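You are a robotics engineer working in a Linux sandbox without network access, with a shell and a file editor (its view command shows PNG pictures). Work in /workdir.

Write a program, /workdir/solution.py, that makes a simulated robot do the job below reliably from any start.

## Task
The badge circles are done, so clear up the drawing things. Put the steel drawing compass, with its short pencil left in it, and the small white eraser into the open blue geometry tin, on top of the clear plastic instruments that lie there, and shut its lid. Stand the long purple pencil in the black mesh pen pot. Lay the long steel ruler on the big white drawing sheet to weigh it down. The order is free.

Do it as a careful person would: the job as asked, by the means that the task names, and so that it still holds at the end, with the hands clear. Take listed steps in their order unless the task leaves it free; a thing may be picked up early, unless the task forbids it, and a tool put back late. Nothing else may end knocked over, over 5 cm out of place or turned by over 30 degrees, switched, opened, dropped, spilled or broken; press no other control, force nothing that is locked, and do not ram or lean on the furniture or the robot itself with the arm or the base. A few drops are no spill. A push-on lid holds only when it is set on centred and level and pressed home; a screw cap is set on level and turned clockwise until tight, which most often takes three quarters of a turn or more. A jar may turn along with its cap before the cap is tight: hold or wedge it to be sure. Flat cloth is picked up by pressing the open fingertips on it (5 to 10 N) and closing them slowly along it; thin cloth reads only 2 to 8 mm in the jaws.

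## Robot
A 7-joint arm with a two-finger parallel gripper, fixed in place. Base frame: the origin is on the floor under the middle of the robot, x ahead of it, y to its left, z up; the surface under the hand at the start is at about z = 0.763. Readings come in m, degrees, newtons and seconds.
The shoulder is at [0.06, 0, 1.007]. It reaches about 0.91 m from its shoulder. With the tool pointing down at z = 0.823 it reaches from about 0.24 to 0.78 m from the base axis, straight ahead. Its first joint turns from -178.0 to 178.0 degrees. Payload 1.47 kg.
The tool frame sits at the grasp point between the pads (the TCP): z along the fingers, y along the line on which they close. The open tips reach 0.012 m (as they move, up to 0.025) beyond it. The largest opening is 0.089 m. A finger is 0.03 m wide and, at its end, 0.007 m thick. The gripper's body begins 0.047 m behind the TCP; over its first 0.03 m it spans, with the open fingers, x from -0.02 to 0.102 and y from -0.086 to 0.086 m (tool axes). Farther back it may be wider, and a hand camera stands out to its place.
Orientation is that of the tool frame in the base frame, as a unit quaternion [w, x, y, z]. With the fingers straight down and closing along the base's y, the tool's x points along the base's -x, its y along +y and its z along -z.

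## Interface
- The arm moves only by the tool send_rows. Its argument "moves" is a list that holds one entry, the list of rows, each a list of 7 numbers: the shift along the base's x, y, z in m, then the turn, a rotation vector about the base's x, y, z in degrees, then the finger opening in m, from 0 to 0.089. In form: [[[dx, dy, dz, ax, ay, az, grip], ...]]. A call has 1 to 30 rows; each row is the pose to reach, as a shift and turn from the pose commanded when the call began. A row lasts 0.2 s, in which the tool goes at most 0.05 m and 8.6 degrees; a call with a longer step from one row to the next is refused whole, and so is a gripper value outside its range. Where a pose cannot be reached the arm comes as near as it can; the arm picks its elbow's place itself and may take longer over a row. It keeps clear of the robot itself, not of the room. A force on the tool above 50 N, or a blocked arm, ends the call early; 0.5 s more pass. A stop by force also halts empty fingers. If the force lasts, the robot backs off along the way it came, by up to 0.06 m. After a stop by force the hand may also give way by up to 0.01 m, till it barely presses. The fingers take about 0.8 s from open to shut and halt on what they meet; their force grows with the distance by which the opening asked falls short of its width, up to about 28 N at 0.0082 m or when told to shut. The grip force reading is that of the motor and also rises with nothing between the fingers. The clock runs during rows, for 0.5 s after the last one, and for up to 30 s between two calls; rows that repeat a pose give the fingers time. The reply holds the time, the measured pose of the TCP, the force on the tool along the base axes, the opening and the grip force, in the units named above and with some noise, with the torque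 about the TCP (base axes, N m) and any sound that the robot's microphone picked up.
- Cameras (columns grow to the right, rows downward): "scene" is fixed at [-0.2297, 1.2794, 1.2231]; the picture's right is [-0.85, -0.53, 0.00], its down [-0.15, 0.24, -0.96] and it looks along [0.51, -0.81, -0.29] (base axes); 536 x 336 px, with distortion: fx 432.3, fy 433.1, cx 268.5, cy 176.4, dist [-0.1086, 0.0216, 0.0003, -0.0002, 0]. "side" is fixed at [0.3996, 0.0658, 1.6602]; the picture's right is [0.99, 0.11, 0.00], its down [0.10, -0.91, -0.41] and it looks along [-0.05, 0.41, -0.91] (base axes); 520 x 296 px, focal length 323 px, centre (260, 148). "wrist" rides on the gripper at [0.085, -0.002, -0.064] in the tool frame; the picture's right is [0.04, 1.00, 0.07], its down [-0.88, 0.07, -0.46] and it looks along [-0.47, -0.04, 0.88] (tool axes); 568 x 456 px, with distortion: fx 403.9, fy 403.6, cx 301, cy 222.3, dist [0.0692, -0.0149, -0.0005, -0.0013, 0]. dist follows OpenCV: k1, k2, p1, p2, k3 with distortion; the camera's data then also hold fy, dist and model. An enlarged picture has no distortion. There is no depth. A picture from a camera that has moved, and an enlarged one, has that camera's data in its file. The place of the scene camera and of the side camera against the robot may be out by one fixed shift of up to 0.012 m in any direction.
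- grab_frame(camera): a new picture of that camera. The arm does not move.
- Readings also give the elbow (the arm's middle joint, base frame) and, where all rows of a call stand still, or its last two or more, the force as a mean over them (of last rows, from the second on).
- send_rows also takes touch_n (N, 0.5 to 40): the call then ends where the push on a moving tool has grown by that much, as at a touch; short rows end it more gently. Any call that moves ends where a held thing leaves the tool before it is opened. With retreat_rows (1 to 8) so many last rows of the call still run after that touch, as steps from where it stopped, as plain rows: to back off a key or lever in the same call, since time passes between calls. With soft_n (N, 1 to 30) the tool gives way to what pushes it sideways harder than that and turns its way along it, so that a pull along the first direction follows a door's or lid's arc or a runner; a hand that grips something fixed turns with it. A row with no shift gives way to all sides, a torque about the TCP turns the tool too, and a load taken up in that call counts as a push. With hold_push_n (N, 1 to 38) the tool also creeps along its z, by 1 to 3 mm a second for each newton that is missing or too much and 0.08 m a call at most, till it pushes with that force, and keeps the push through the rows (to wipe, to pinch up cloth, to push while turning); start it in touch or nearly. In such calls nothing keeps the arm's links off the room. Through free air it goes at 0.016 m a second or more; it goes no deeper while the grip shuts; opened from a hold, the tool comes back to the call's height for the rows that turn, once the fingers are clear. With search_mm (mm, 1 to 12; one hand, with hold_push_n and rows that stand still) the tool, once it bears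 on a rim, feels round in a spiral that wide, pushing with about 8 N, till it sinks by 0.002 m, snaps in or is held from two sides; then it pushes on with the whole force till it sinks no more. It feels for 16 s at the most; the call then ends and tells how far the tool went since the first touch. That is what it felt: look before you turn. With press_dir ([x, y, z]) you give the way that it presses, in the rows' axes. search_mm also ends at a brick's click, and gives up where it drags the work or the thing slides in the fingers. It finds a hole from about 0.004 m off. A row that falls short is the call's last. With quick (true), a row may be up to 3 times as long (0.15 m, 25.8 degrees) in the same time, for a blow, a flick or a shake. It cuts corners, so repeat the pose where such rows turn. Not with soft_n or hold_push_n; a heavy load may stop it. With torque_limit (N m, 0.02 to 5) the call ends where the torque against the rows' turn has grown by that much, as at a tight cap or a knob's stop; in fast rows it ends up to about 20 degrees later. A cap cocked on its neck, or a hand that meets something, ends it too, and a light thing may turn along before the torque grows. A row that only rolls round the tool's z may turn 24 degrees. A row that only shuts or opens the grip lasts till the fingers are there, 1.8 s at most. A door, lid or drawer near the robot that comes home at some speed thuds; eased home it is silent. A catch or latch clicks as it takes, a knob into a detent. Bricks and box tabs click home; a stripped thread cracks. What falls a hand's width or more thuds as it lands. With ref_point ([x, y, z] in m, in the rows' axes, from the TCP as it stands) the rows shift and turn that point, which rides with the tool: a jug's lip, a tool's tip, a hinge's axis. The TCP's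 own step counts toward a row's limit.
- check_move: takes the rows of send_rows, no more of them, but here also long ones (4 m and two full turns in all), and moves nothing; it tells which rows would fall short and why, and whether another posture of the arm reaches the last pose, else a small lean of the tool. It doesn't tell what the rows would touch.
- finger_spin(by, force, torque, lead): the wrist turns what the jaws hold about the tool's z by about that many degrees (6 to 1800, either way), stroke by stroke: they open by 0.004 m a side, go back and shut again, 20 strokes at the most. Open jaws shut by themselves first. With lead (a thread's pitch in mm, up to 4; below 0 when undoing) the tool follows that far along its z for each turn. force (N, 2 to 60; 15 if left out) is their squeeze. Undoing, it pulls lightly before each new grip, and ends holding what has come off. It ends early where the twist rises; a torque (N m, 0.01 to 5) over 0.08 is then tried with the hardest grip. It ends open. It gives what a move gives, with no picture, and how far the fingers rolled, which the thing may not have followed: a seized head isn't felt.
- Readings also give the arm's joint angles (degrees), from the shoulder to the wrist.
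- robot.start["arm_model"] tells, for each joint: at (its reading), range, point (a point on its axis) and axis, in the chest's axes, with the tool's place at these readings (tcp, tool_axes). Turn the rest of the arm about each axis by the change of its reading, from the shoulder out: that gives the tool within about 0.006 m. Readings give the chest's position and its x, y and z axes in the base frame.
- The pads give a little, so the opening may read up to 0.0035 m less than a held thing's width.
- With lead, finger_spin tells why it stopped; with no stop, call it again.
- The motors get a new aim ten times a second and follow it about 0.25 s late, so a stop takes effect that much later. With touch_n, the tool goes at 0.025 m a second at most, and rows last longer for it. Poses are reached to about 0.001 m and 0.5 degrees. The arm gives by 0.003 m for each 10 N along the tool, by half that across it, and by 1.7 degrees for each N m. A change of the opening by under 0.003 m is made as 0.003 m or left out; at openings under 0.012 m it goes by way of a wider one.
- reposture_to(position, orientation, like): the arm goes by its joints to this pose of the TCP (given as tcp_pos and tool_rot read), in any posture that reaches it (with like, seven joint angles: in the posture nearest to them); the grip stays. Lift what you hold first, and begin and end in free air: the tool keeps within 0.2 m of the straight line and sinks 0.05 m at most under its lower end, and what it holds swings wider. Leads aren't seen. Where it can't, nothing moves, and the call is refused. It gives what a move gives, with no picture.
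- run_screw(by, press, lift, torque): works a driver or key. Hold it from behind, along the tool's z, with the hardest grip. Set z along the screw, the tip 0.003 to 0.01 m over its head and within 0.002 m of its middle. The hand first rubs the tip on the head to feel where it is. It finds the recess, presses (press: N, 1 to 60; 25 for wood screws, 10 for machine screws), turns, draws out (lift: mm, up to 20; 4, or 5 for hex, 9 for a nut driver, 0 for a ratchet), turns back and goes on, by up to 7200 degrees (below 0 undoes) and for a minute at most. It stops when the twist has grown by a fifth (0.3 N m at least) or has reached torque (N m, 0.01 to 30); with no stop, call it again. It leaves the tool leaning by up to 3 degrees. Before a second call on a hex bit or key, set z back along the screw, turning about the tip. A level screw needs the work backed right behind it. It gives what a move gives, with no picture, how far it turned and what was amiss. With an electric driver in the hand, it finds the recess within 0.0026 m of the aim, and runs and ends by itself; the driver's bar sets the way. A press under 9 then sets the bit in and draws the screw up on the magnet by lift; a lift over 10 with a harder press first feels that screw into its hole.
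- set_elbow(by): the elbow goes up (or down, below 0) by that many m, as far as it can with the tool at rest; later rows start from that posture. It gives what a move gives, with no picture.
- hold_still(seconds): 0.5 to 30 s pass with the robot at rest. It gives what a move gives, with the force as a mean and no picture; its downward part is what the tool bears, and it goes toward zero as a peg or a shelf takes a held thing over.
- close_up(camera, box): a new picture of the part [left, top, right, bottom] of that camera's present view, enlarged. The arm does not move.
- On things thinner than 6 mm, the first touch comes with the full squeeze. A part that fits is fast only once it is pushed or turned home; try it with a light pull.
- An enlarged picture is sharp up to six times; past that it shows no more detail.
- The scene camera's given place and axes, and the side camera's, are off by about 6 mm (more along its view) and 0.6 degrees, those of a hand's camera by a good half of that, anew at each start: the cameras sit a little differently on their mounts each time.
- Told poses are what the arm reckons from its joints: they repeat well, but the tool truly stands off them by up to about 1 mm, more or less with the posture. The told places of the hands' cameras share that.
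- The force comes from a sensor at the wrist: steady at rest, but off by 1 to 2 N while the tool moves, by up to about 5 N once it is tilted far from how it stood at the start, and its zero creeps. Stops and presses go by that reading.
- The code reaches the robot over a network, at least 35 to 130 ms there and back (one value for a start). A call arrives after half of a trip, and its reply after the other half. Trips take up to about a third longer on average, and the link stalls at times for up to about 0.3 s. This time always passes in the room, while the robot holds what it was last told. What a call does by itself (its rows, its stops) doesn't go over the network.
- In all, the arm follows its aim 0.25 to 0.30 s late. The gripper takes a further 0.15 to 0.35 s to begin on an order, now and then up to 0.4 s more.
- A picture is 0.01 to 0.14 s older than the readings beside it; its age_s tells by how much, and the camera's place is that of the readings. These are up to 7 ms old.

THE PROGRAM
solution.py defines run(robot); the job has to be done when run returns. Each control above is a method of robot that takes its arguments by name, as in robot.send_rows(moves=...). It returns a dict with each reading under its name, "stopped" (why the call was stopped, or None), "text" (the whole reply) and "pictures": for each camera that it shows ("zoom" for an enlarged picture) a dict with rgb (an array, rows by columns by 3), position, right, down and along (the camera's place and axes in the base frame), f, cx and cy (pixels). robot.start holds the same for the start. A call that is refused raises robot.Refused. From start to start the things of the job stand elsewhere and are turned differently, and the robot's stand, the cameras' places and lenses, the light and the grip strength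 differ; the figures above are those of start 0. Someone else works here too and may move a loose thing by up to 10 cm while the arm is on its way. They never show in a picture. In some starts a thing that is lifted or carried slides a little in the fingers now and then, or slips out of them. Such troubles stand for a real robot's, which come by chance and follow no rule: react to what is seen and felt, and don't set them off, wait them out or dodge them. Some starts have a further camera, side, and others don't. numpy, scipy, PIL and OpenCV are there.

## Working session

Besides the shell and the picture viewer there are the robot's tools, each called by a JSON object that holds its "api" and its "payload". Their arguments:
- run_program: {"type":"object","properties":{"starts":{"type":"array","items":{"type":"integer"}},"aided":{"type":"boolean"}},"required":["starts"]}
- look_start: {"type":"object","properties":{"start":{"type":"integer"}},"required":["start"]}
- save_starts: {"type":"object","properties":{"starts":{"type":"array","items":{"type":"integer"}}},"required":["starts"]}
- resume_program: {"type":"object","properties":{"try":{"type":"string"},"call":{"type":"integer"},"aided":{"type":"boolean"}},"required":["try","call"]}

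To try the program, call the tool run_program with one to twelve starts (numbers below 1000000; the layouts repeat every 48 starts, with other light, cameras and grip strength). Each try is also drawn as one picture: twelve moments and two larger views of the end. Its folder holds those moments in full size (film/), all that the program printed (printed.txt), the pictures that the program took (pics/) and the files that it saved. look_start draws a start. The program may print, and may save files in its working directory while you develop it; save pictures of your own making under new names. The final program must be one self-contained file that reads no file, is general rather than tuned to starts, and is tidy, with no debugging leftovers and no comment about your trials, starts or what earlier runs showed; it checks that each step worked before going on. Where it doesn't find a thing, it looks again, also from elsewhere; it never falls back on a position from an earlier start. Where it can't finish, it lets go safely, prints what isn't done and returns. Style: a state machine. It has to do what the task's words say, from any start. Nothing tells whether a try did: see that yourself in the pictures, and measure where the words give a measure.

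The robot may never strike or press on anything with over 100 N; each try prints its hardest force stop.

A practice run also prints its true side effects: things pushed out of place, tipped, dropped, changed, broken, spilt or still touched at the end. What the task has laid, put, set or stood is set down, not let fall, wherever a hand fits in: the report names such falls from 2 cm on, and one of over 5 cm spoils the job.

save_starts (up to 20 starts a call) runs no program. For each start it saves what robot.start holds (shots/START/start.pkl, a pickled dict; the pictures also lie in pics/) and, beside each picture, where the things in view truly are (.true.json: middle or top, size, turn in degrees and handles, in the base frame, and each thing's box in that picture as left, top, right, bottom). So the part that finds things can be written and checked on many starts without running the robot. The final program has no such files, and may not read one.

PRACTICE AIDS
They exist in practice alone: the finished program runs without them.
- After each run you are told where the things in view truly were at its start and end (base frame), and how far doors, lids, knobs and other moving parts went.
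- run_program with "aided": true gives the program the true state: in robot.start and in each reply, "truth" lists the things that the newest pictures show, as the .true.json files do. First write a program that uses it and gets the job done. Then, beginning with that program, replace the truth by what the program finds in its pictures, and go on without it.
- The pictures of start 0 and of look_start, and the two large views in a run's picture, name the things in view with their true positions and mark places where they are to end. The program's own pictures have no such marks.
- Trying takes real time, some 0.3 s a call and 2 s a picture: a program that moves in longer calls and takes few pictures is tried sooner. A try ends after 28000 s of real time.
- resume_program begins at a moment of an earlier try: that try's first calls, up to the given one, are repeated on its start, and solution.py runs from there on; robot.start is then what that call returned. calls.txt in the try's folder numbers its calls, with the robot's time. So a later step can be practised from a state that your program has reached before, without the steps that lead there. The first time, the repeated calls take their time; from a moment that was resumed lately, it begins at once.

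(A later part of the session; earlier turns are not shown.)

```bash
cd /workdir && ls runs | tail -30 && wc -l src/*.py
```

```text
020_start31
020_start32
020_start33
020_start34
020_start35
021_start31
021_start48
021_start49
021_start50
021_start51
021_start52
021_start53
021_start59
022_start48
022_start49
022_start50
022_start51
022_start52
023_start31
023_start53
023_start54
023_start55
023_start56
023_start57
023_start58
023_start59
023_start60
023_start61
023_start62
023_start63
  158 src/a_base.py
  392 src/b_vision.py
  124 src/c_arm.py
  291 src/d_desk.py
  432 src/e_job.py
 1397 total
```

```bash
cd /workdir && cat src/a_base.py src/b_vision.py
```

```text
"""Clears up the drawing things on the desk.

The compass and the eraser go into the geometry tin and its lid is shut, the
long pencil is stood in the pen pot, and the steel ruler is laid on the sheet.
Things are found with the wrist camera, heights by touch.
Lengths are in metres and angles in degrees, in the base frame.
"""
import heapq
from collections import Counter, namedtuple
from contextlib import suppress
from itertools import combinations, islice, product

import cv2
import numpy as np
from scipy.ndimage import distance_transform_edt, map_coordinates, maximum_filter1d
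from scipy.optimize import minimize
from scipy.spatial.transform import Rotation

UP = np.array([0.0, 0.0, 1.0])
SHOULDER = np.array([0.06, 0.0, 0.0])   # foot of the arm's first axis
ROUGH_DESK_Z = 0.763                    # only until the desk has been measured
CAMERA = (0.085, 0.0, -0.064)           # about where it sits in the tool frame
FINGER_HALF_WIDTH = 0.015
WIDE_OPEN = 0.089
STRAIGHT_ELBOW = 23                     # reading of the fourth joint with the arm stretched
EMPTY = 0.00015                         # shut fingers read less than this

TIN_LENGTH, TIN_WIDTH, TIN_HEIGHT = 0.190, 0.088, 0.022
POT_RADIUS, POT_HEIGHT = 0.040, 0.098
RULER_LENGTH, RULER_WIDTH = 0.318, 0.026
SHEET_LENGTH, SHEET_WIDTH = 0.297, 0.210
PENCIL_LENGTH = 0.165


# ------------------------------------------------------------------ geometry

def unit(v):
    return np.asarray(v, float) / np.linalg.norm(v)


def flat(v):
    return np.array([v[0], v[1], 0.0])


def at_height(p, z):
    return np.array([p[0], p[1], z])


def cos(angle):
    return np.cos(np.radians(angle))


def sin(angle):
    return np.sin(np.radians(angle))


def heading(angle):
    return np.array([cos(angle), sin(angle), 0.0])


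def bearing(v):
    return float(np.degrees(np.arctan2(v[1], v[0])))


def azimuth(p):
    return bearing(p - SHOULDER)


def distance(a, b):
    """Distance in the plane of the desk, for points or arrays of points."""
    return np.linalg.norm(np.subtract(a, b)[..., :2], axis=-1)


def wrap(angle):
    return (angle + 180.0) % 360.0 - 180.0


def turn(axis, angle):
    return cv2.Rodrigues(unit(axis) * np.radians(angle))[0]


def tool(yaw, pitch=0.0):
    """Fingers down and the camera towards yaw; pitch swings the tips that way."""
    x = heading(yaw)
    return np.column_stack([x, np.cross(x, UP), -UP]) @ turn([0, 1, 0], pitch)


def tip_reach(opening):
    """How far the fingertips reach past the TCP; their links swing on an arc."""
    return np.sqrt(0.055 ** 2 - (opening / 2 - 0.009) ** 2) - 0.030


def lattice(xs, ys, zs):
    return np.array(list(product(xs, ys, zs)), float)


class Place:
    """Where a thing lies on the desk and, if it was seen, how well its shape fitted."""

    def __init__(self, at, yaw, shape=None, score=0.0, seen=1.0):
        self.at, self.yaw = np.asarray(at, float), yaw
        self.shape, self.score, self.seen = shape, score, seen
        self.along, self.across = heading(yaw), heading(yaw + 90)
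        self.axes = np.array([self.along, self.across, UP])

    def world(self, points):
        return self.at + np.asarray(points, float) @ self.axes

    def local(self, points):
        return (np.asarray(points, float) - self.at) @ self.axes.T

    def body(self):
        """Points just inside the thing's outline."""
        layer = self.shape.layers[0]
        return self.world(layer.points[layer.weights > 0])


class Pose(namedtuple("Pose", "tcp axes")):
    """A pose of the tool; the columns of axes are its x, y and z."""

    def world(self, points):
        return self.tcp + np.asarray(points, float) @ self.axes.T

    def local(self, points):
        return (np.asarray(points, float) - self.tcp) @ self.axes

    def shifted(self, shift):
        return Pose(self.tcp + shift, self.axes)

    def raised(self, height):
        return self.shifted(UP * height)

    def turned(self, centre, axis, angle):
        rotation = turn(axis, angle)
        return Pose(centre + rotation @ (self.tcp - centre), rotation @ self.axes)

    def carried(self, start, goal):
        """The pose that goes along with a thing from one place to another."""
        return self.turned(start.at, UP, goal.yaw - start.yaw).shifted(goal.at - start.at)


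def pose_with(tool_point, point, axes):
    """The pose with these axes that puts a point of the tool at a point of the room."""
    return Pose(point - axes @ np.asarray(tool_point, float), axes)


class Setback(Exception):
    """A step did not go as it should."""


class Stuck(Setback):
    """The arm stopped short of a pose although it met nothing."""


class Moved(Setback):
    """A thing is no longer where it was seen."""


# -------------------------------------------------------------------- vision

def ramp(value, low, high):
    return np.clip((value - low) / (high - low), 0.0, 1.0).astype(np.float32)


def blur(image, sigma):
    return cv2.GaussianBlur(image, (0, 0), sigma)


class Optics:
    """What has been measured of the wrist camera and of the desk under it."""

    def __init__(self):
        self.shift = np.zeros(3)    # error of the camera's place, in its own axes
        self.twist = np.zeros(3)    # error of its axes, as a rotation vector
        self.white = np.ones(3, np.float32)
        self.desk_z = ROUGH_DESK_Z


class View:
    """A picture of the wrist camera, with its geometry and its colour cues."""

    def __init__(self, picture, optics, pose, opening):
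        self.rgb, self.optics = picture["rgb"], optics
        self.told_place = np.array(picture["position"], float)
        self.told_axes = np.array([picture[k] for k in ("right", "down", "along")], float)
        self.focal = np.array([picture["f"], picture.get("fy", picture["f"])])
        self.centre = np.array([picture["cx"], picture["cy"]])
        self.dist = np.array(picture.get("dist", np.zeros(5)), float)
        self.valid = np.ones(self.rgb.shape[:2], np.float32)
        self.valid[:4] = 0
        self._cues = None
        gap, tip = opening / 2, tip_reach(opening)
        pad = lattice((-0.018, 0.018), (gap - 0.004, gap + 0.016), (tip - 0.04, tip + 0.004))
        link = lattice((-0.02, 0.02), (gap - 0.004, gap + 0.045), (tip - 0.06, tip - 0.028))
        for part, side in product((pad, link), (-1, 1)):
            self.valid[self.silhouette(pose.world(part * [1, side, 1]))] = 0

    def camera(self):
        axes = cv2.Rodrigues(self.optics.twist)[0] @ self.told_axes
        return self.told_place + self.optics.shift @ self.told_axes, axes

    def project(self, points):
        place, axes = self.camera()
        local = (points - place) @ axes.T
        xy = np.clip(local[..., :2] / np.maximum(local[..., 2:], 1e-3), -1.1, 1.1)
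        x, y = xy[..., 0], xy[..., 1]
        k1, k2, p1, p2, k3 = self.dist
        r2 = x * x + y * y
        gain = 1 + r2 * (k1 + r2 * (k2 + r2 * k3))
        bent = np.stack([x * gain + 2 * p1 * x * y + p2 * (r2 + 2 * x * x),
                         y * gain + 2 * p2 * x * y + p1 * (r2 + 2 * y * y)], axis=-1)
        return bent * self.focal + self.centre

    def on_desk(self, pixels):
        """The points of the desk's plane that these pixels show."""
        place, axes = self.camera()
        bent = ((pixels - self.centre) / self.focal).reshape(-1, 1, 2)
        xy = cv2.undistortPoints(bent, np.eye(3), self.dist).reshape(-1, 2)
        rays = np.column_stack([xy, np.ones(len(xy))]) @ axes
        return place + rays * (self.optics.desk_z - place[2]) / rays[:, 2:]

    def silhouette(self, points):
        mask = np.zeros(self.valid.shape, np.uint8)
        hull = cv2.convexHull(np.round(self.project(points) * 8).astype(np.int32))
        return cv2.fillConvexPoly(mask, hull, 1, shift=3) > 0

    def plan(self, image, grid):
        """The image redrawn on a grid of points."""
        return cv2.remap(image, self.project(grid).astype(np.float32), None, cv2.INTER_LINEAR)

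    def cue(self, name):
        """Two channels: +1 where the cue holds, -1 where not, 0 where unseen; and what is seen."""
        if self._cues is None:
            self._cues = {key: np.dstack([blur(2 * value - 1, 0.8) * self.valid, self.valid])
                          for key, value in self._colour_cues().items()}
        return self._cues[name]

    def mark_changes(self, tin, earlier, tin_then):
        """Within the shiny tin, only what is new since an earlier view counts as a thing."""
        pixels = np.indices(self.valid.shape)[::-1].reshape(2, -1).T
        then = tin_then.world(tin.local(self.on_desk(pixels))).reshape(self.rgb.shape)
        new, old = (np.log(blur(rgb.astype(np.float32), 0.8) + 15)
                    for rgb in (self.rgb, earlier.plan(earlier.rgb, then)))
        within = self.silhouette(tin.world(lattice((-1, 1), (-1, 1), (0, 1))
                                           * [TIN_LENGTH / 2, TIN_WIDTH / 2, TIN_HEIGHT]))
        shading = cv2.medianBlur(np.clip(128 + 100 * (new - old), 0, 255).astype(np.uint8), 51)
        new -= (shading - 127.5) / 100
        lighter, darker = new - cv2.dilate(old, None), cv2.erode(old, None) - new
        change = np.maximum(ramp(lighter, 0.01, 0.09), ramp(darker, 0.18, 0.35)).max(axis=2)
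        change = cv2.morphologyEx(change, cv2.MORPH_CLOSE, np.ones((3, 3), np.uint8))
        for name in ("thing", "bright"):
            self.cue(name)[within, 0] = ((2 * change - 1) * self.valid)[within]

    def _colour_cues(self):
        pixels_per_m = self.focal[0] / max(self.told_place[2] - self.optics.desk_z, 0.15)
        rgb = blur(self.rgb.astype(np.float32), 0.7)
        burnt = ramp(rgb.min(axis=2, keepdims=True), 225, 250)
        red, green, blue = np.moveaxis(rgb / (self.optics.white * (1 - burnt) + burnt), 2, 0)
        light = (red + green + blue) / 3 + 6
        redness = (red - (green + blue) / 2) / light

        # Glare pales the wood, so redness counts against that of the wood nearby.
        span, wide = (np.ones((int(size * pixels_per_m) | 1,) * 2, np.uint8)
                      for size in (0.045, 0.11))
        usual = np.maximum(cv2.morphologyEx(blur(redness, 2), cv2.MORPH_CLOSE, span),
                           cv2.morphologyEx(blur(redness, 2), cv2.MORPH_CLOSE, wide) * 0.75)
        not_wood = ramp(redness / np.clip(usual, 0.22, 0.6), 0.8, 0.3)
        wood = (1 - not_wood) * self.valid + 1e-4
        wood_red = blur(red * wood, 25) / blur(wood, 25)

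        # On broad grey ground, such as paper or tin, a thing shows by its shade.
        broad = cv2.morphologyEx(cv2.medianBlur(not_wood, 5), cv2.MORPH_OPEN, span)
        ground = cv2.medianBlur(self.rgb, int(0.08 * pixels_per_m) | 1)
        odd = ramp(np.abs(np.log((rgb + 6) / (ground + 6.0))).max(axis=2), 0.05, 0.15)
        purple = ramp(np.minimum(blue - green - 0.12 * light, 3 * (red - green)) / light,
                      0.04, 0.2)
        return {"not_wood": not_wood,
                "thing": not_wood * np.maximum.reduce([ramp(broad, 0.7, 0.4), odd, purple]),
                "red": ramp(redness, 0.1, 0.7),
                "bright": ramp(green / wood_red, 0.6, 0.9),
                "black": not_wood * ramp(red / wood_red, 1.15, 0.85) * ramp(redness, -0.3, -0.15),
                "blue": ramp(np.minimum(blue - red, 2.5 * (green - red)) / light, 0.2, 0.45),
                "purple": purple}


def desk_grid(middle, half, step):
    offsets = np.arange(-half, half + step / 2, step)
    x, y = np.meshgrid(offsets, offsets)
    return middle + np.stack([x, y, np.zeros_like(x)], axis=-1)


def mosaic(views, cue, grid):
    """A cue on a grid of points, averaged over the views, and which of the points are seen."""
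    total, count = np.moveaxis(sum(view.plan(view.cue(cue), grid) for view in views), 2, 0)
    return total / np.maximum(count, 1), np.minimum(count, 1)


def match_grain(first, second):
    """Pairs of pixels at which two views show the same spot of the desk's grain."""
    step, half, reach = 0.001, 24, 46
    middle = at_height((first.told_place + second.told_place) / 2, first.optics.desk_z)
    grid = desk_grid(middle, 0.32, step)
    plans, usable = [], np.zeros(grid.shape[:2], bool)
    usable[reach:-reach, reach:-reach] = True
    for view in (first, second):
        grey = view.plan(np.log(view.rgb.astype(np.float32).mean(axis=2) + 10), grid)
        plans.append(np.clip(blur(grey, 1.2) - blur(grey, 4), -0.06, 0.06))
        nearby = cv2.blur(view.plan(view.cue("not_wood"), grid), (2 * half + 11,) * 2)
        usable &= (nearby[..., 0] < -0.8) & (nearby[..., 1] > 0.999)
    here, there = [], []
    for row, col in np.argwhere(usable[::half, ::half]) * half:
        patch = plans[0][row - half:row + half + 1, col - half:col + half + 1]
        window = plans[1][row - reach:row + reach + 1, col - reach:col + reach + 1]
        likeness = cv2.matchTemplate(window, patch, cv2.TM_CCOEFF_NORMED)
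        peak = np.maximum(likeness - 0.8 * likeness.max(), 0)
        if likeness.max() > 0.5 and np.count_nonzero(peak) < 25:
            dy, dx = (np.indices(peak.shape) * peak).sum(axis=(1, 2)) / peak.sum() - reach + half
            here.append(grid[row, col])
            there.append(grid[row, col] + [dx * step, dy * step, 0])
    return (first.project(np.reshape(here, (-1, 3))),
            second.project(np.reshape(there, (-1, 3))))


def calibrate(optics, views, height_doubt):
    """Corrects the camera's mount and the desk's height so that the views agree.

    Returns the number of spots on which they then agree."""
    pairs = [(i, j, *match_grain(views[i], views[j]))
             for i, j in combinations(range(len(views)), 2)]
    pairs = [pair for pair in pairs if len(pair[2])]
    if not pairs:
        return 0
    rough_z, noise = optics.desk_z, 0.0005
    doubt = np.array([0.003] * 3 + [0.006] * 3 + [height_doubt] + [0.0003] * 2 * len(views))

    def gaps(x):
        error = x * doubt
        optics.shift, optics.twist, optics.desk_z = error[:3], error[3:6], rough_z + error[6]
        arm = error[7:].reshape(-1, 2)
        return np.concatenate([(views[i].on_desk(here) - views[j].on_desk(there))[:, :2]
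                               + arm[i] - arm[j] for i, j, here, there in pairs]) / noise

    x, nudges = np.zeros(len(doubt)), np.eye(len(doubt))
    for tolerance in (16, 8, 4, 2, 1, 1):
        gap = gaps(x)
        slopes = np.array([(gaps(x + 0.1 * nudge) - gap).ravel() / 0.1 for nudge in nudges])
        weighted = slopes / np.repeat(1 + (gap ** 2).sum(axis=1) / tolerance ** 2, 2)
        x -= np.linalg.solve(weighted @ slopes.T + nudges, weighted @ gap.ravel() + x)
    return np.count_nonzero(np.linalg.norm(gaps(x), axis=1) < 2)


Layer = namedtuple("Layer", "cue points weights")
Shape = namedtuple("Shape", "layers period")    # period: the turn after which it looks the same


def slab(length, width):
    """Signed distance from a rectangle."""
    return lambda x, y: np.maximum(np.abs(x) - length / 2, np.abs(y) - width / 2)


def rods(*parts):
    """Signed distance from round-ended rods, each (x0, y0, x1, y1, radius) in mm."""
    def gap(x, y):
        gaps = []
        for x0, y0, x1, y1, radius in np.array(parts) / 1000:
            dx, dy = x1 - x0, y1 - y0
            t = np.clip(((x - x0) * dx + (y - y0) * dy) / (dx * dx + dy * dy + 1e-12), 0, 1)
            gaps.append(np.hypot(x - x0 - t * dx, y - y0 - t * dy) - radius)
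        return np.min(gaps, axis=0)
    return gap


def outline(cue, gap, height, band=0.004, inside=1.0, outside=-1.0, where=None):
    """Points on both sides of an outline, weighted by what the cue should be there."""
    grid = desk_grid(UP * height, 0.18, 0.0007).reshape(-1, 3)
    if where:
        grid = grid[where(grid[:, 0], grid[:, 1])]
    gaps = gap(grid[:, 0], grid[:, 1])
    points, weights = [], []
    for weight, chosen in ((inside, (gaps < 0) & (gaps > -band)),
                           (outside, (gaps > 0.0007) & (gaps < band + 0.0007))):
        if weight:
            some = np.random.default_rng(0).permutation(grid[chosen])[:900]
            points.append(some)
            weights.append(np.full(len(some), weight / len(some)))
    return Layer(cue, np.concatenate(points), np.concatenate(weights))


def compass_shape(side):
    """The compass from its pivot, points towards +x and its short pencil on that side of y."""
    gap = rods((-21, 0, -8, 0, 2.5), (-1, 0, 1, 0, 8), (0, 0, 80, -16.5, 1.9),
               (0, 0, 70, 14.3, 2.1), (22, 24.3, 76, 20.4, 3.8), (69, 29, 75, 29, 3))
    return Shape([outline("thing", lambda x, y: gap(x, side * y), 0.006)], 360)


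def pot_rim(x, y):
    return np.abs(np.hypot(x, y) - POT_RADIUS + 0.0015) - 0.0018


def pot_floor(x, y):
    return np.hypot(x, y) - POT_RADIUS + 0.001


COMPASSES = [compass_shape(-1), compass_shape(1)]
ERASER = Shape([outline("thing", slab(0.040, 0.020), 0.009, band=0.006),
                outline("thing", slab(0.040, 0.020), 0.009, 0.006, 0.5, -0.5,
                        lambda x, y: np.abs(y) < 0.004),
                outline("bright", slab(0.040, 0.020), 0.009, 0.006, 0.6, -0.6)], 180)
PENCIL = Shape([outline("purple", slab(PENCIL_LENGTH - 0.016, 0.0075), 0.004)], 180)
RULER = Shape([outline("thing", slab(RULER_LENGTH, RULER_WIDTH), 0.001),
               outline("thing", slab(RULER_LENGTH, RULER_WIDTH), 0.001, 0.006, 0.15, -0.15,
                       lambda x, y: np.abs(y) < 0.006)], 180)
RULER_PIECE = Shape([outline("thing", slab(RULER_LENGTH, RULER_WIDTH), 0.001,
                             where=lambda x, y: np.abs(x) < 0.06)], 180)
SHEET = Shape([outline("not_wood", slab(SHEET_LENGTH, SHEET_WIDTH), 0.0, 0.008),
               outline("bright", slab(SHEET_LENGTH, SHEET_WIDTH), 0.0, 0.1, 0.5, 0)], 180)
POT = Shape([outline("not_wood", pot_rim, POT_HEIGHT, 0.003,
                     where=lambda x, y: np.hypot(x, y) > POT_RADIUS - 0.003),
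             outline("not_wood", pot_floor, 0.006, 0.006, 0.6, -0.6),
             outline("black", pot_floor, 0.006, 0.04, 0.7, 0)], 0)
# The tin's hinge runs along its +y side.
TIN = Shape([outline("not_wood", slab(TIN_LENGTH, TIN_WIDTH), TIN_HEIGHT,
                     where=lambda x, y: y < 0.03),
             outline("blue", slab(TIN_LENGTH, TIN_WIDTH), TIN_HEIGHT, 0.03, -0.3, 0,
                     lambda x, y: y < 0.02),
             outline("blue", lambda x, y: slab(TIN_LENGTH, 0.006)(x, y - 0.049), 0.05,
                     inside=0.3, outside=0)], 360)
SHUT_TIN = Shape([outline("blue", slab(TIN_LENGTH + 0.003, TIN_WIDTH + 0.003),
                          TIN_HEIGHT + 0.002)], 180)


def fit(views, guess):
    """The best place for a shape close to a guess."""
    layers = guess.shape.layers
    whole = sum(np.abs(layer.weights).sum() for layer in layers)

    def moved(x):
        place = Place(guess.at + flat(x) * 0.003, guess.yaw + 2 * x[2], guess.shape, seen=0.0)
        for layer in layers:
            cue, seen = mosaic(views, layer.cue, place.world(layer.points[None]))
            place.score += cue[0] @ layer.weights / whole
            place.seen += seen[0] @ np.abs(layer.weights) / whole
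        return place

    options = {"initial_simplex": np.vstack([np.zeros(3), np.eye(3)]), "xatol": 0.04, "fatol": 1e-3}
    return moved(minimize(lambda x: -moved(x).score, np.zeros(3), method="Nelder-Mead",
                          options=options).x)


def search(views, shape, middle, radius, where):
    """The best place for a shape within a radius of a point, at any turn."""
    size = max(np.hypot(*layer.points[:, :2].T).max() for layer in shape.layers)
    step = 0.002 if size < 0.1 else 0.003
    half = int(size / step) + 2
    grid = desk_grid(middle, radius + size, step)
    plans = [mosaic(views, layer.cue, grid + UP * layer.points[0, 2])[0] for layer in shape.layers]
    allowed = (distance(grid, middle) <= radius) & where(grid)
    guesses = []
    for yaw in np.arange(0, max(shape.period, 1), min(10, np.degrees(2.2 * step / size))):
        score = np.zeros(allowed.shape, np.float32)
        for layer, plan in zip(shape.layers, plans):
            cells = np.round(Place(np.zeros(3), yaw).world(layer.points) / step).astype(int) + half
            kernel = np.zeros((2 * half + 1,) * 2, np.float32)
            np.add.at(kernel, (cells[:, 1], cells[:, 0]), layer.weights)
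            score += cv2.filter2D(plan, -1, kernel, borderType=cv2.BORDER_CONSTANT)
        _, top, _, (col, row) = cv2.minMaxLoc(score, allowed.astype(np.uint8))
        guesses.append(Place(grid[row, col], yaw, shape, top))
    guesses.sort(key=lambda place: -place.score)
    return best_of(fit(views, guess) for guess in guesses[:3])


def best_of(places):
    return max(places, key=lambda place: place.score)


def lid_point(tin, angle, out, proud=0.0, along=0.0):
    """A point of the lid at an opening angle: out from the hinge and proud of its outside."""
    return tin.world([along, TIN_WIDTH / 2 + 0.001 - out * cos(angle) + proud * sin(angle),
                      TIN_HEIGHT + out * sin(angle) + proud * cos(angle)])


def lid_angle(view, tin):
    """The opening angle at which the lid best covers what is blue."""
    def cover(angle):
        corners = lattice((0, TIN_WIDTH + 0.003), (-0.007, 0.002),
                          (-TIN_LENGTH / 2, TIN_LENGTH / 2))
        return blue[view.silhouette(np.array([lid_point(tin, angle, *c) for c in corners]))].sum()

    blue = cv2.morphologyEx(view.cue("blue")[..., 0], cv2.MORPH_CLOSE, np.ones((9, 9), np.uint8))
    return max(range(0, 121), key=cover)


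def rim_hides_pencil(view, pot):
    """Whether the pot's rim, seen from the side, passes in front of the pencil."""
    offsets, heights = np.arange(-0.02, 0.02, 0.0005), POT_HEIGHT + np.arange(-0.009, 0.004, 0.001)
    wall = Place(pot.at, bearing(view.told_place - pot.at))
    rim = wall.world(lattice([POT_RADIUS], offsets, heights)).reshape(len(offsets), -1, 3)
    return view.plan(view.cue("purple"), rim)[..., 0].max(axis=0).min() < -0.5


def paper_colour(views):
    """The colour cast of the camera, as the brightest broad white patch shows it."""
    pixels = np.concatenate([view.rgb for view in views])
    pixels[pixels.max(axis=2) > 250] = 0
    whiteness = cv2.erode(cv2.blur(pixels, (5, 5)).min(axis=2), np.ones((61, 61), np.uint8))
    colour = np.median(pixels[whiteness >= 0.85 * whiteness.max()], axis=0)
    return (colour / colour.mean()).astype(np.float32)


def desk_edge(views, desk_z):
    """The desk's near edge, as a place on it whose x axis points into the desk."""
    step = 0.001
    depths, offsets = np.arange(0.1, 0.55, step), np.arange(-0.4, 0.4, 0.008)
    cells = lattice(depths, offsets, [0]).reshape(len(depths), -1, 3)

    def sharpest_step(yaw):
        cue, seen = mosaic(views, "red", Place(UP * desk_z, yaw).world(cells))
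        red = (cue + seen).sum(axis=1) / (2 * np.maximum(seen.sum(axis=1), 10))
        # No wood may show in a broad band on the robot's side of the edge.
        band = np.lib.stride_tricks.sliding_window_view(red, 70)
        rise = band[:, 64:].mean(axis=1) - band[:, :63].max(axis=1)
        halfway = (band[rise.argmax(), 64:].mean() + band[rise.argmax(), :55].mean()) / 2
        depth = depths[rise.argmax() + np.argmax(band[rise.argmax()] > halfway)]
        return Place(UP * desk_z + heading(yaw) * depth, yaw, score=rise.max())

    ahead = bearing(sum(view.told_place for view in views))
    rough = best_of(map(sharpest_step, ahead + np.arange(-45, 46, 1.5)))
    return best_of(map(sharpest_step, rough.yaw + np.arange(-1.2, 1.3, 0.2)))


class Room:
    """A map of the desk that tells how far a point is from anything but bare wood."""

    STEP = 0.003

    def __init__(self, views, edge, ruler=None):
        """A ruler, if given, is left out of the map, as is the air before the edge."""
        self.grid = desk_grid(edge.at, 0.75, self.STEP)
        taken = np.all([mosaic([view], "not_wood", self.grid)[0] >= 0 for view in views], axis=0)
        taken &= edge.local(self.grid)[..., 0] > 0.005
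        if ruler:
            x, y, _ = np.moveaxis(ruler.local(self.grid), 2, 0)
            taken &= slab(RULER_LENGTH, RULER_WIDTH)(x, y) > 0.005
        self.gaps = distance_transform_edt(~taken) * self.STEP

    def around(self, points):
        cells = (points - self.grid[0, 0])[..., 1::-1] / self.STEP
        return map_coordinates(self.gaps, np.moveaxis(cells, -1, 0), order=1)
```

```bash
cd /workdir && cat src/c_arm.py src/d_desk.py
```

```text
# ----------------------------------------------------------------------- arm

def hand_points(opening):
    """Points on the outside of the hand, in the tool frame: tips, links, camera, box and body."""
    gap = opening / 2
    return np.vstack([
        lattice((-0.015, 0.015), (-gap - 0.007, gap + 0.007), [tip_reach(opening)]),
        lattice((-0.02, 0.02), (-gap - 0.046, -gap - 0.02, gap + 0.02, gap + 0.046), [-0.035]),
        lattice((0.06, 0.105), (-0.045, 0, 0.045), (-0.047, -0.09)),
        lattice([-0.055], (-0.04, 0, 0.04), (-0.075, -0.115)),
        lattice((-0.045, 0.045), (-0.045, 0.045), (-0.16, -0.2, -0.24))])


def swing(start, goal):
    """Poses that lead round the arm's first axis and keep the wrist off its stop."""
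    def polar(pose):
        angle = azimuth(pose.tcp)
        attitude = Rotation.from_matrix(turn(UP, -angle) @ pose.axes @ tool(0).T)
        return np.array([angle, distance(pose.tcp, SHOULDER), pose.tcp[2],
                         *attitude.as_euler("XYZ", degrees=True)])

    def pose_of(angle, radius, z, *attitude):
        rotation = Rotation.from_euler("XYZ", attitude, degrees=True).as_matrix()
        return Pose(SHOULDER + heading(angle) * radius + UP * z,
                    turn(UP, angle) @ rotation @ tool(0))

    first, last = polar(start), polar(goal)
    count = max(np.linalg.norm(goal.tcp - start.tcp) / 0.025, np.abs(last - first).max() / 6)
    return [pose_of(*values) for values in np.linspace(first, last, int(count) + 2)]


def between(start, goal):
    """The shift and the turn, as a rotation vector, that lead from one pose to another."""
    spin = Rotation.from_matrix(goal.axes @ start.axes.T).as_rotvec(degrees=True)
    return goal.tcp - start.tcp, spin


class Arm:
    """Moves the tool through poses and keeps the newest readings."""

    def __init__(self, robot):
        self.robot, self.grip = robot, WIDE_OPEN
        self.felt_slip = False
        self._note(robot.start)

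    def _note(self, reply):
        axes = Rotation.from_quat(np.roll(reply["tool_rot"], -1)).as_matrix()
        self.pose = Pose(np.array(reply["tcp_pos"], float), axes)
        self.opening, self.force = reply["grip_width"], np.array(reply["force"], float)
        self.joints = list(reply["joint angles"])
        self.stopped = reply.get("stopped") or ""
        self.felt_slip |= "left the tool" in self.stopped
        self.heard_click = "click" in reply.get("text", "")

    def _row(self, pose):
        return [float(value) for value in (*np.concatenate(between(self.pose, pose)), self.grip)]

    def _send(self, poses, step, **stops):
        path = [self.pose]
        for goal in poses:
            start = path[-1]
            shift, spin = between(start, goal)
            count = int(max(np.linalg.norm(shift) / step, np.linalg.norm(spin) / 6.5)) + 1
            path += [Pose(start.tcp + shift * part,
                          Rotation.from_rotvec(spin * part, degrees=True).as_matrix() @ start.axes)
                     for part in np.arange(1, count + 1) / count]
        for first in range(1, len(path), 30):
            if not self.is_at(path[first - 1], 0.008, 2):
                return
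            rows = [self._row(pose) for pose in path[first:first + 30]]
            self._note(self.robot.send_rows(moves=[rows], **stops))
            if self.stopped:
                return

    def is_at(self, pose, slack, angle_slack):
        shift, spin = between(self.pose, pose)
        return np.linalg.norm(shift) < slack and np.linalg.norm(spin) < angle_slack

    def gets_to(self, *poses, step=0.04, **stops):
        """Goes through the poses in straight lines, a step in each row; tells if it arrives."""
        self._send(poses, step, **stops)
        return not self.stopped and self.is_at(poses[-1], 0.008, 4)

    def move(self, *poses, **how):
        if self.gets_to(*poses, **how):
            return
        if self.stopped:
            raise Setback(f"the arm was {self.stopped}")
        raise Stuck("a pose is out of reach")

    def feel_down(self, depth, force, step=0.001):
        """Lowers the tool slowly until it pushes with that force; tells whether it does."""
        self._send([self.pose.raised(-depth)], step, touch_n=force)
        return "force" in self.stopped

    def rise(self, height, step=0.01):
        self._send([self.pose.raised(height)], step)

        self.grip = opening
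        self._send([self.pose], 1)

    def reaches(self, *poses):
        """Whether the arm can swing to the first pose and go on, without being stretched."""
        route = swing(self.pose, poses[0])[5::8]
        for pose in poses:
            spare = 0.012 if distance(pose.tcp, SHOULDER) > 0.55 else 0.0
            route.append(pose.shifted(heading(azimuth(pose.tcp)) * spare))
        return "would fall short" not in self.robot.check_move(moves=[list(map(self._row, route))])

    def straighten(self, pose):
        """If the upper arm is twisted or the elbow has sunk, goes to the pose in a plain posture."""
        if abs(self.joints[2]) + abs(self.joints[4]) > 20 or self.joints[3] < STRAIGHT_ELBOW:
            quaternion = np.roll(Rotation.from_matrix(pose.axes).as_quat(), 1)
            with suppress(self.robot.Refused):
                self._note(self.robot.reposture_to(
                    position=pose.tcp.tolist(), orientation=quaternion.tolist(),
                    like=[azimuth(pose.tcp), 0, 0, 100, 0, 60, 0]))

    def picture(self):
        self._send([self.pose] * 2, 1)
        return self.robot.grab_frame(camera="wrist")["pictures"]["wrist"]


# ---------------------------------------------------------------------- desk

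# A fit has to reach near_score close to where the thing was last, far_score elsewhere, and
# glimpse_score in the part that the camera sees from close by.
# To measure a thing, the camera looks down from look_height on its point aim.
Thing = namedtuple("Thing", "shapes near_score far_score glimpse_score look_height aim",
                   defaults=[(0, 0, 0)])
THINGS = {"tin": Thing([TIN, SHUT_TIN], 0.5, 0.55, 0.6, 0.36, (0, -0.045, 0)),
          "pot": Thing([POT], 0.36, 0.42, None, 0.36),
          "compass": Thing(COMPASSES, 0.45, 0.55, 0.35, 0.28, (0.035, 0, 0)),
          "eraser": Thing([ERASER], 0.65, 0.8, 0.35, 0.28),
          "pencil": Thing([PENCIL], 0.5, 0.6, 0.5, 0.30),
          "ruler": Thing([RULER], 0.45, 0.55, 0.35, 0.42),
          "sheet": Thing([SHEET], 0.6, 0.6, 0.7, 0.44)}


class Desk:
    """What is known of the desk and the things on it, and the looking that finds it out."""

    def __init__(self, arm):
        self.arm, self.optics = arm, Optics()
        self.places = {}
        self.missed_at = {}             # places at which things seemed to be gone
        self.lid = 0                    # opening angle of the tin's lid
        self.pencil_stands = False
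        self.load = np.empty((0, 3))    # points of what the hand holds, in the tool frame
        self.edge = self.view = None
        self.overview = []

    @property
    def z(self):
        return self.optics.desk_z

    def heights(self, points, margin):
        """How high things stand within a margin around each of the points."""
        heights = np.zeros(len(points))
        if "tin" in self.places:
            x, y, _ = self.places["tin"].local(points).T
            heights[slab(TIN_LENGTH, TIN_WIDTH)(x, y) < margin] = TIN_HEIGHT
            lean = -TIN_WIDTH * cos(self.lid)
            lid = slab(TIN_LENGTH, abs(lean) + 0.01)(x, y - (TIN_WIDTH + lean) / 2)
            heights[lid < margin] = TIN_HEIGHT + (TIN_WIDTH + 0.01) * sin(self.lid)
        if "pot" in self.places:
            radius, top = (0.07, PENCIL_LENGTH) if self.pencil_stands else (POT_RADIUS, POT_HEIGHT)
            near = distance(points, self.places["pot"].at) < radius + margin
            heights = np.maximum(heights, near * (top + 0.005))
        return heights

    def is_clear(self, poses, opening):
        """Whether the hand above its fingers keeps off the tall things in these poses."""
        points = np.vstack([pose.world(hand_points(opening)[4:]) for pose in poses])
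        heights = self.heights(points, 0.012)
        return np.all((heights == 0) | (points[:, 2] > self.z + heights))

    def travel(self, goal):
        """Takes the hand and its load to a pose, over whatever stands in the way."""
        def lift(pose):
            points = pose.world(body)
            heights = self.heights(points, 0.03)
            floor = self.z + heights + np.where(heights > 0, 0.033, 0.018)
            return np.max(floor - points[:, 2], initial=0.0)

        body = np.vstack([hand_points(max(self.arm.opening, self.arm.grip)), self.load])
        route = swing(self.arm.pose, goal)
        self.arm.move(*map(Pose.raised, route, maximum_filter1d(list(map(lift, route)), 3)), goal)

    def look(self):
        self.view = View(self.arm.picture(), self.optics, self.arm.pose, self.arm.opening)
        return self.view

    def look_at(self, point, height, swivel=0.0):
        """Looks down on a point, or obliquely at it where the arm cannot get over it."""
        angle, radius = azimuth(point), distance(point, SHOULDER) - 0.03
        stand = np.clip(radius, 0.40, 0.74)
        axes = tool(angle + swivel, 28 + bearing([height, radius - stand]))
        goal = pose_with(CAMERA, SHOULDER + heading(angle) * stand + UP * (self.z + height), axes)
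        if not len(self.load):
            self.arm.grip = WIDE_OPEN
        self._straighten_if_high(goal)
        self.travel(goal)
        self._straighten_if_high(goal)
        return self.look()

    def _straighten_if_high(self, goal):
        if not len(self.load) and min(goal.tcp[2], self.arm.pose.tcp[2]) > self.z + 0.225:
            self.arm.straighten(goal)

    def sweep(self, radius, azimuths):
        """Takes a new overview from high above."""
        self.overview = [self.look_at(SHOULDER + heading(angle) * radius, 0.55)
                         for angle in azimuths]

    def holds(self, points):
        """Which of the points lie on the part of the desk that is within reach."""
        return (self.edge.local(points)[..., 0] > 0) & (distance(points, SHOULDER) < 0.9)

    def spot_in_overview(self, name, avoid=SHOULDER):
        """The likeliest place of a thing on the desk, away from a point to avoid."""
        middle = at_height(np.mean([view.told_place for view in self.overview], axis=0), self.z)
        return best_of(search(self.overview, shape, middle, 0.55,
                              lambda grid: self.holds(grid) & (distance(grid, avoid) > 0.1))
                       for shape in THINGS[name].shapes)

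    def _guesses(self, name):
        """Where to look for a thing, and the score it needs there."""
        thing = THINGS[name]
        if name in self.places:
            yield self.places[name], thing.near_score
        else:
            yield self.spot_in_overview(name), thing.far_score
        for radius, azimuths in ((0.62, (80, 55, 30, 5)), (0.46, (-5, 25, 60, 95))):
            self.sweep(radius, azimuths)
            likeliest = self.spot_in_overview(name)
            yield likeliest, thing.far_score
            yield self.spot_in_overview(name, avoid=likeliest.at), thing.far_score

    def locate(self, name):
        """Finds a thing and measures its place from close above."""
        thing = THINGS[name]
        for guess, needed in self._guesses(name):
            aside = np.zeros(3)
            for side in (1, -1, 1):
                self.look_at(guess.world(thing.aim) + aside, thing.look_height)
                place = self.seek(name, guess.at, 0.13)
                if place.score > 0.7 * needed and distance(place.at, guess.at) > 0.04:
                    guess, aside = place, np.zeros(3)
                elif place.score > needed:
                    self.note(name, place, self.view)
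                    return place
                else:
                    aside = heading(azimuth(guess.at) + 90 * side) * 0.06
        raise Setback(f"the {name} is not to be seen")

    def seek(self, name, point, radius):
        """The likeliest place of a thing near a point, in the newest view."""
        return best_of(search([self.view], shape, at_height(point, self.z), radius, self.holds)
                       for shape in THINGS[name].shapes)

    def note(self, name, place, view):
        self.places[name] = place
        if name == "tin":
            self.lid = 0 if place.shape is SHUT_TIN else lid_angle(view, place)

    def confirm(self, name):
        """Makes sure, from where the hand is, that a thing has not been moved."""
        known = self.places[name]
        place = fit([self.look()], known)
        along, across, _ = np.abs(known.local(place.at))
        if place.score < THINGS[name].glimpse_score * place.seen or along > 0.015 or across > 0.005:
            self.miss(name)

    def miss(self, name):
        """Reports a thing as moved, unless it seemed so before and was found there again."""
        before, self.missed_at[name] = self.missed_at.get(name), self.places[name]
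        if not before or distance(before.at, self.places[name].at) > 0.005:
            raise Moved(f"the {name} is no longer where it was")

    def bare_spot(self):
        """The middle of the widest patch of bare desk within easy reach."""
        room = Room(self.overview, self.edge)
        gaps = np.minimum(room.gaps, self.edge.local(room.grid)[..., 0] - 0.04)
        best = np.argmax(gaps * (np.abs(distance(room.grid, SHOULDER) - 0.54) < 0.09))
        return at_height(room.grid.reshape(-1, 3)[best], self.z)

    def survey(self):
        """Finds the tall things, the desk's height and edge, and the errors of the camera."""
        self.sweep(0.58, (88, 62, 36, 10))
        self.optics.white = paper_colour(self.overview)
        self.edge = desk_edge(self.overview, self.z)
        for name in ("tin", "pot"):
            place = self.spot_in_overview(name)
            self.note(name, place, min(self.overview,
                                       key=lambda view: distance(view.told_place, place.at)))
        spot = self.bare_spot()
        low_views = [self.look_at(spot, 0.26, swivel) for swivel in (70, -70)]
        calibrate(self.optics, self.overview + low_views, 0.01)

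        self.arm.grip = 0.02
        self.travel(pose_with((0, 0, tip_reach(0.02)), at_height(spot, self.z + 0.025),
                              tool(azimuth(spot))))
        if not self.arm.feel_down(0.045, 3, step=0.0015):
            raise Setback("the fingers did not meet the desk")
        felt_z = self.arm.pose.tcp[2] - tip_reach(self.arm.opening) - 0.0005
        self.arm.rise(0.04)
        if abs(felt_z - self.z) > 0.011:
            raise Setback("the fingers met something other than the desk")
        self.optics.desk_z = felt_z
        calibrate(self.optics, self.overview + low_views, 0.0001)
        self.edge = desk_edge(self.overview, self.z)


# --------------------------------------------------------------------- ruler

JUT_DEPTH = 0.032       # how far inside the edge the ruler's middle stays when its end juts out
SCOOP_PITCH, SCOOP_OPENING = 32, 0.045


class Scoop:
    """How the hand takes the ruler by the end that juts over the desk's edge."""

    def __init__(self, edge, ruler, spare=0.0):
        """With spare, the hand's route takes that much more room than it needs."""
        self.ruler = ruler = Place(ruler.at, ruler.yaw + 180 * (ruler.along @ edge.along > 0), RULER)
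        slant, square = ruler.across @ edge.along, max(-ruler.along @ edge.along, 0.01)
        to_air = (edge.local(ruler.at)[0] + 0.024 * abs(slant) + 0.007) / square
        self.reach, self.side = max(to_air + FINGER_HALF_WIDTH, 0.075), -1 if slant > 0 else 1
        grip = self.pose(ruler, SCOOP_PITCH, 0.023).raised(-0.007)
        beside = grip.shifted(self.side * ruler.across * (0.045 + spare) - UP * spare / 3)
        self.route = [self.pose(ruler).raised(0.045), beside.raised(0.05), beside, grip]
        self.wrist_room = distance(grip.world([0, 0, -0.25]), SHOULDER) - 0.15 - spare

    def pose(self, ruler, pitch=80, depth=0.028):
        """The pose with the jaws on the ruler's faces and its far edge at depth past the TCP."""
        z = -self.side * ruler.across * cos(pitch) - UP * sin(pitch)
        axes = np.column_stack([-ruler.along, np.cross(ruler.along, z), z])
        far_edge = ruler.world([self.reach, -self.side * RULER_WIDTH / 2, 0])
        return pose_with((0, 0, depth), far_edge, axes)

    def is_possible(self, desk):
        return (self.reach < 0.13 and self.wrist_room > 0
                and desk.is_clear(self.route, SCOOP_OPENING) and desk.arm.reaches(*self.route))


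def slides(desk, ruler):
    """Ways to slide the ruler past other things until it juts over the edge, easiest first.

    Yields each way, a list of places, with its effort."""
    cell, twist = 0.01, 15
    room = Room(desk.overview, desk.edge, ruler)
    depths, offsets = JUT_DEPTH + cell * np.arange(45), cell * np.arange(-60, 61)
    middles = desk.edge.world(lattice(depths, offsets, [0])).reshape(len(depths), -1, 3)
    yaws = desk.edge.yaw + np.arange(0, 180, twist)
    spine = np.linspace(-0.5, 0.5, 31) * (RULER_LENGTH - 0.012)
    gaps = np.array([room.around(middles[..., None, :] + np.outer(spine, heading(yaw))).min(axis=2)
                     for yaw in yaws]) - RULER_WIDTH / 2
    from_arm, from_pot = distance(middles, SHOULDER), distance(middles, desk.places["pot"].at)
    toll = (1 + 10 * ramp(gaps, 0.02, 0.004) + 200 * ramp(gaps, 0.004, -0.012)
            + 50 * ramp(from_pot, 0.14, 0.08) + 200 * (np.abs(from_arm - 0.46) > 0.24))

    def place_of(node):
        return Place(middles[node[1:]], yaws[node[0]], RULER)

    nearest = distance(middles, ruler.at).argmin()
    first = (round((ruler.yaw - yaws[0]) / twist) % len(yaws), *divmod(int(nearest), len(offsets)))
    moves = [(0, i, j, np.hypot(i, j)) for i, j in product((-1, 0, 1), repeat=2) if i or j]
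    moves += [(-1, 0, 0, 6), (1, 0, 0, 6)]
    queue, came_from = [(0.0, first, first)], {}
    while queue:
        effort, node, before = heapq.heappop(queue)
        if node in came_from:
            continue
        came_from[node] = before
        if node[1] == 0 and node[2] % 3 == 0 and 0.6 < abs(cos(node[0] * twist)) < 0.9:
            way = [node]
            while way[-1] != first:
                way.append(came_from[way[-1]])
            yield [ruler] + [place_of(step) for step in reversed(way)], effort
        for k, i, j, length in moves:
            after = ((node[0] + k) % len(yaws), node[1] + i, node[2] + j)
            if 0 <= after[1] < len(depths) and 0 <= after[2] < len(offsets):
                heapq.heappush(queue, (effort + length * toll[after], after, node))


def plan_slide(desk, ruler):
    """The best way to a place where the ruler can be taken, even if it ends a little turned."""
    def cost(slide):
        way, effort = slide
        return effort + 500 * max(0.06 - Scoop(desk.edge, way[-1]).wrist_room, 0)

    for way, _ in sorted(islice(slides(desk, ruler), 100), key=cost):
        ends = (Place(way[-1].at, way[-1].yaw + error) for error in (-6, 6))
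        if all(Scoop(desk.edge, end, spare=0.015).is_possible(desk) for end in ends):
            return way
    raise Setback("there is no room to slide it over the edge")


def walk(press, way, inward):
    """Poses of fingers that press on the ruler's middle and lead it along a way.

    A ruler under the fingers turns only about one of its ends, so each turn is made
    half about one end and half about the other, and a little too far, as the ruler lags."""
    poses = [press]
    for start, goal in zip(way, way[1:]):
        angle = 1.12 * wrap(2 * (goal.yaw - start.yaw)) / 2
        bulge = start.across * np.copysign(0.23 * sin(angle / 2), start.across @ inward)
        halfway = Place((start.at + goal.at) / 2 + bulge, start.yaw + angle / 2)
        poses += [poses[-1].carried(start, step)
                  for step in (halfway, Place(goal.at, start.yaw + angle))]
    return poses
```

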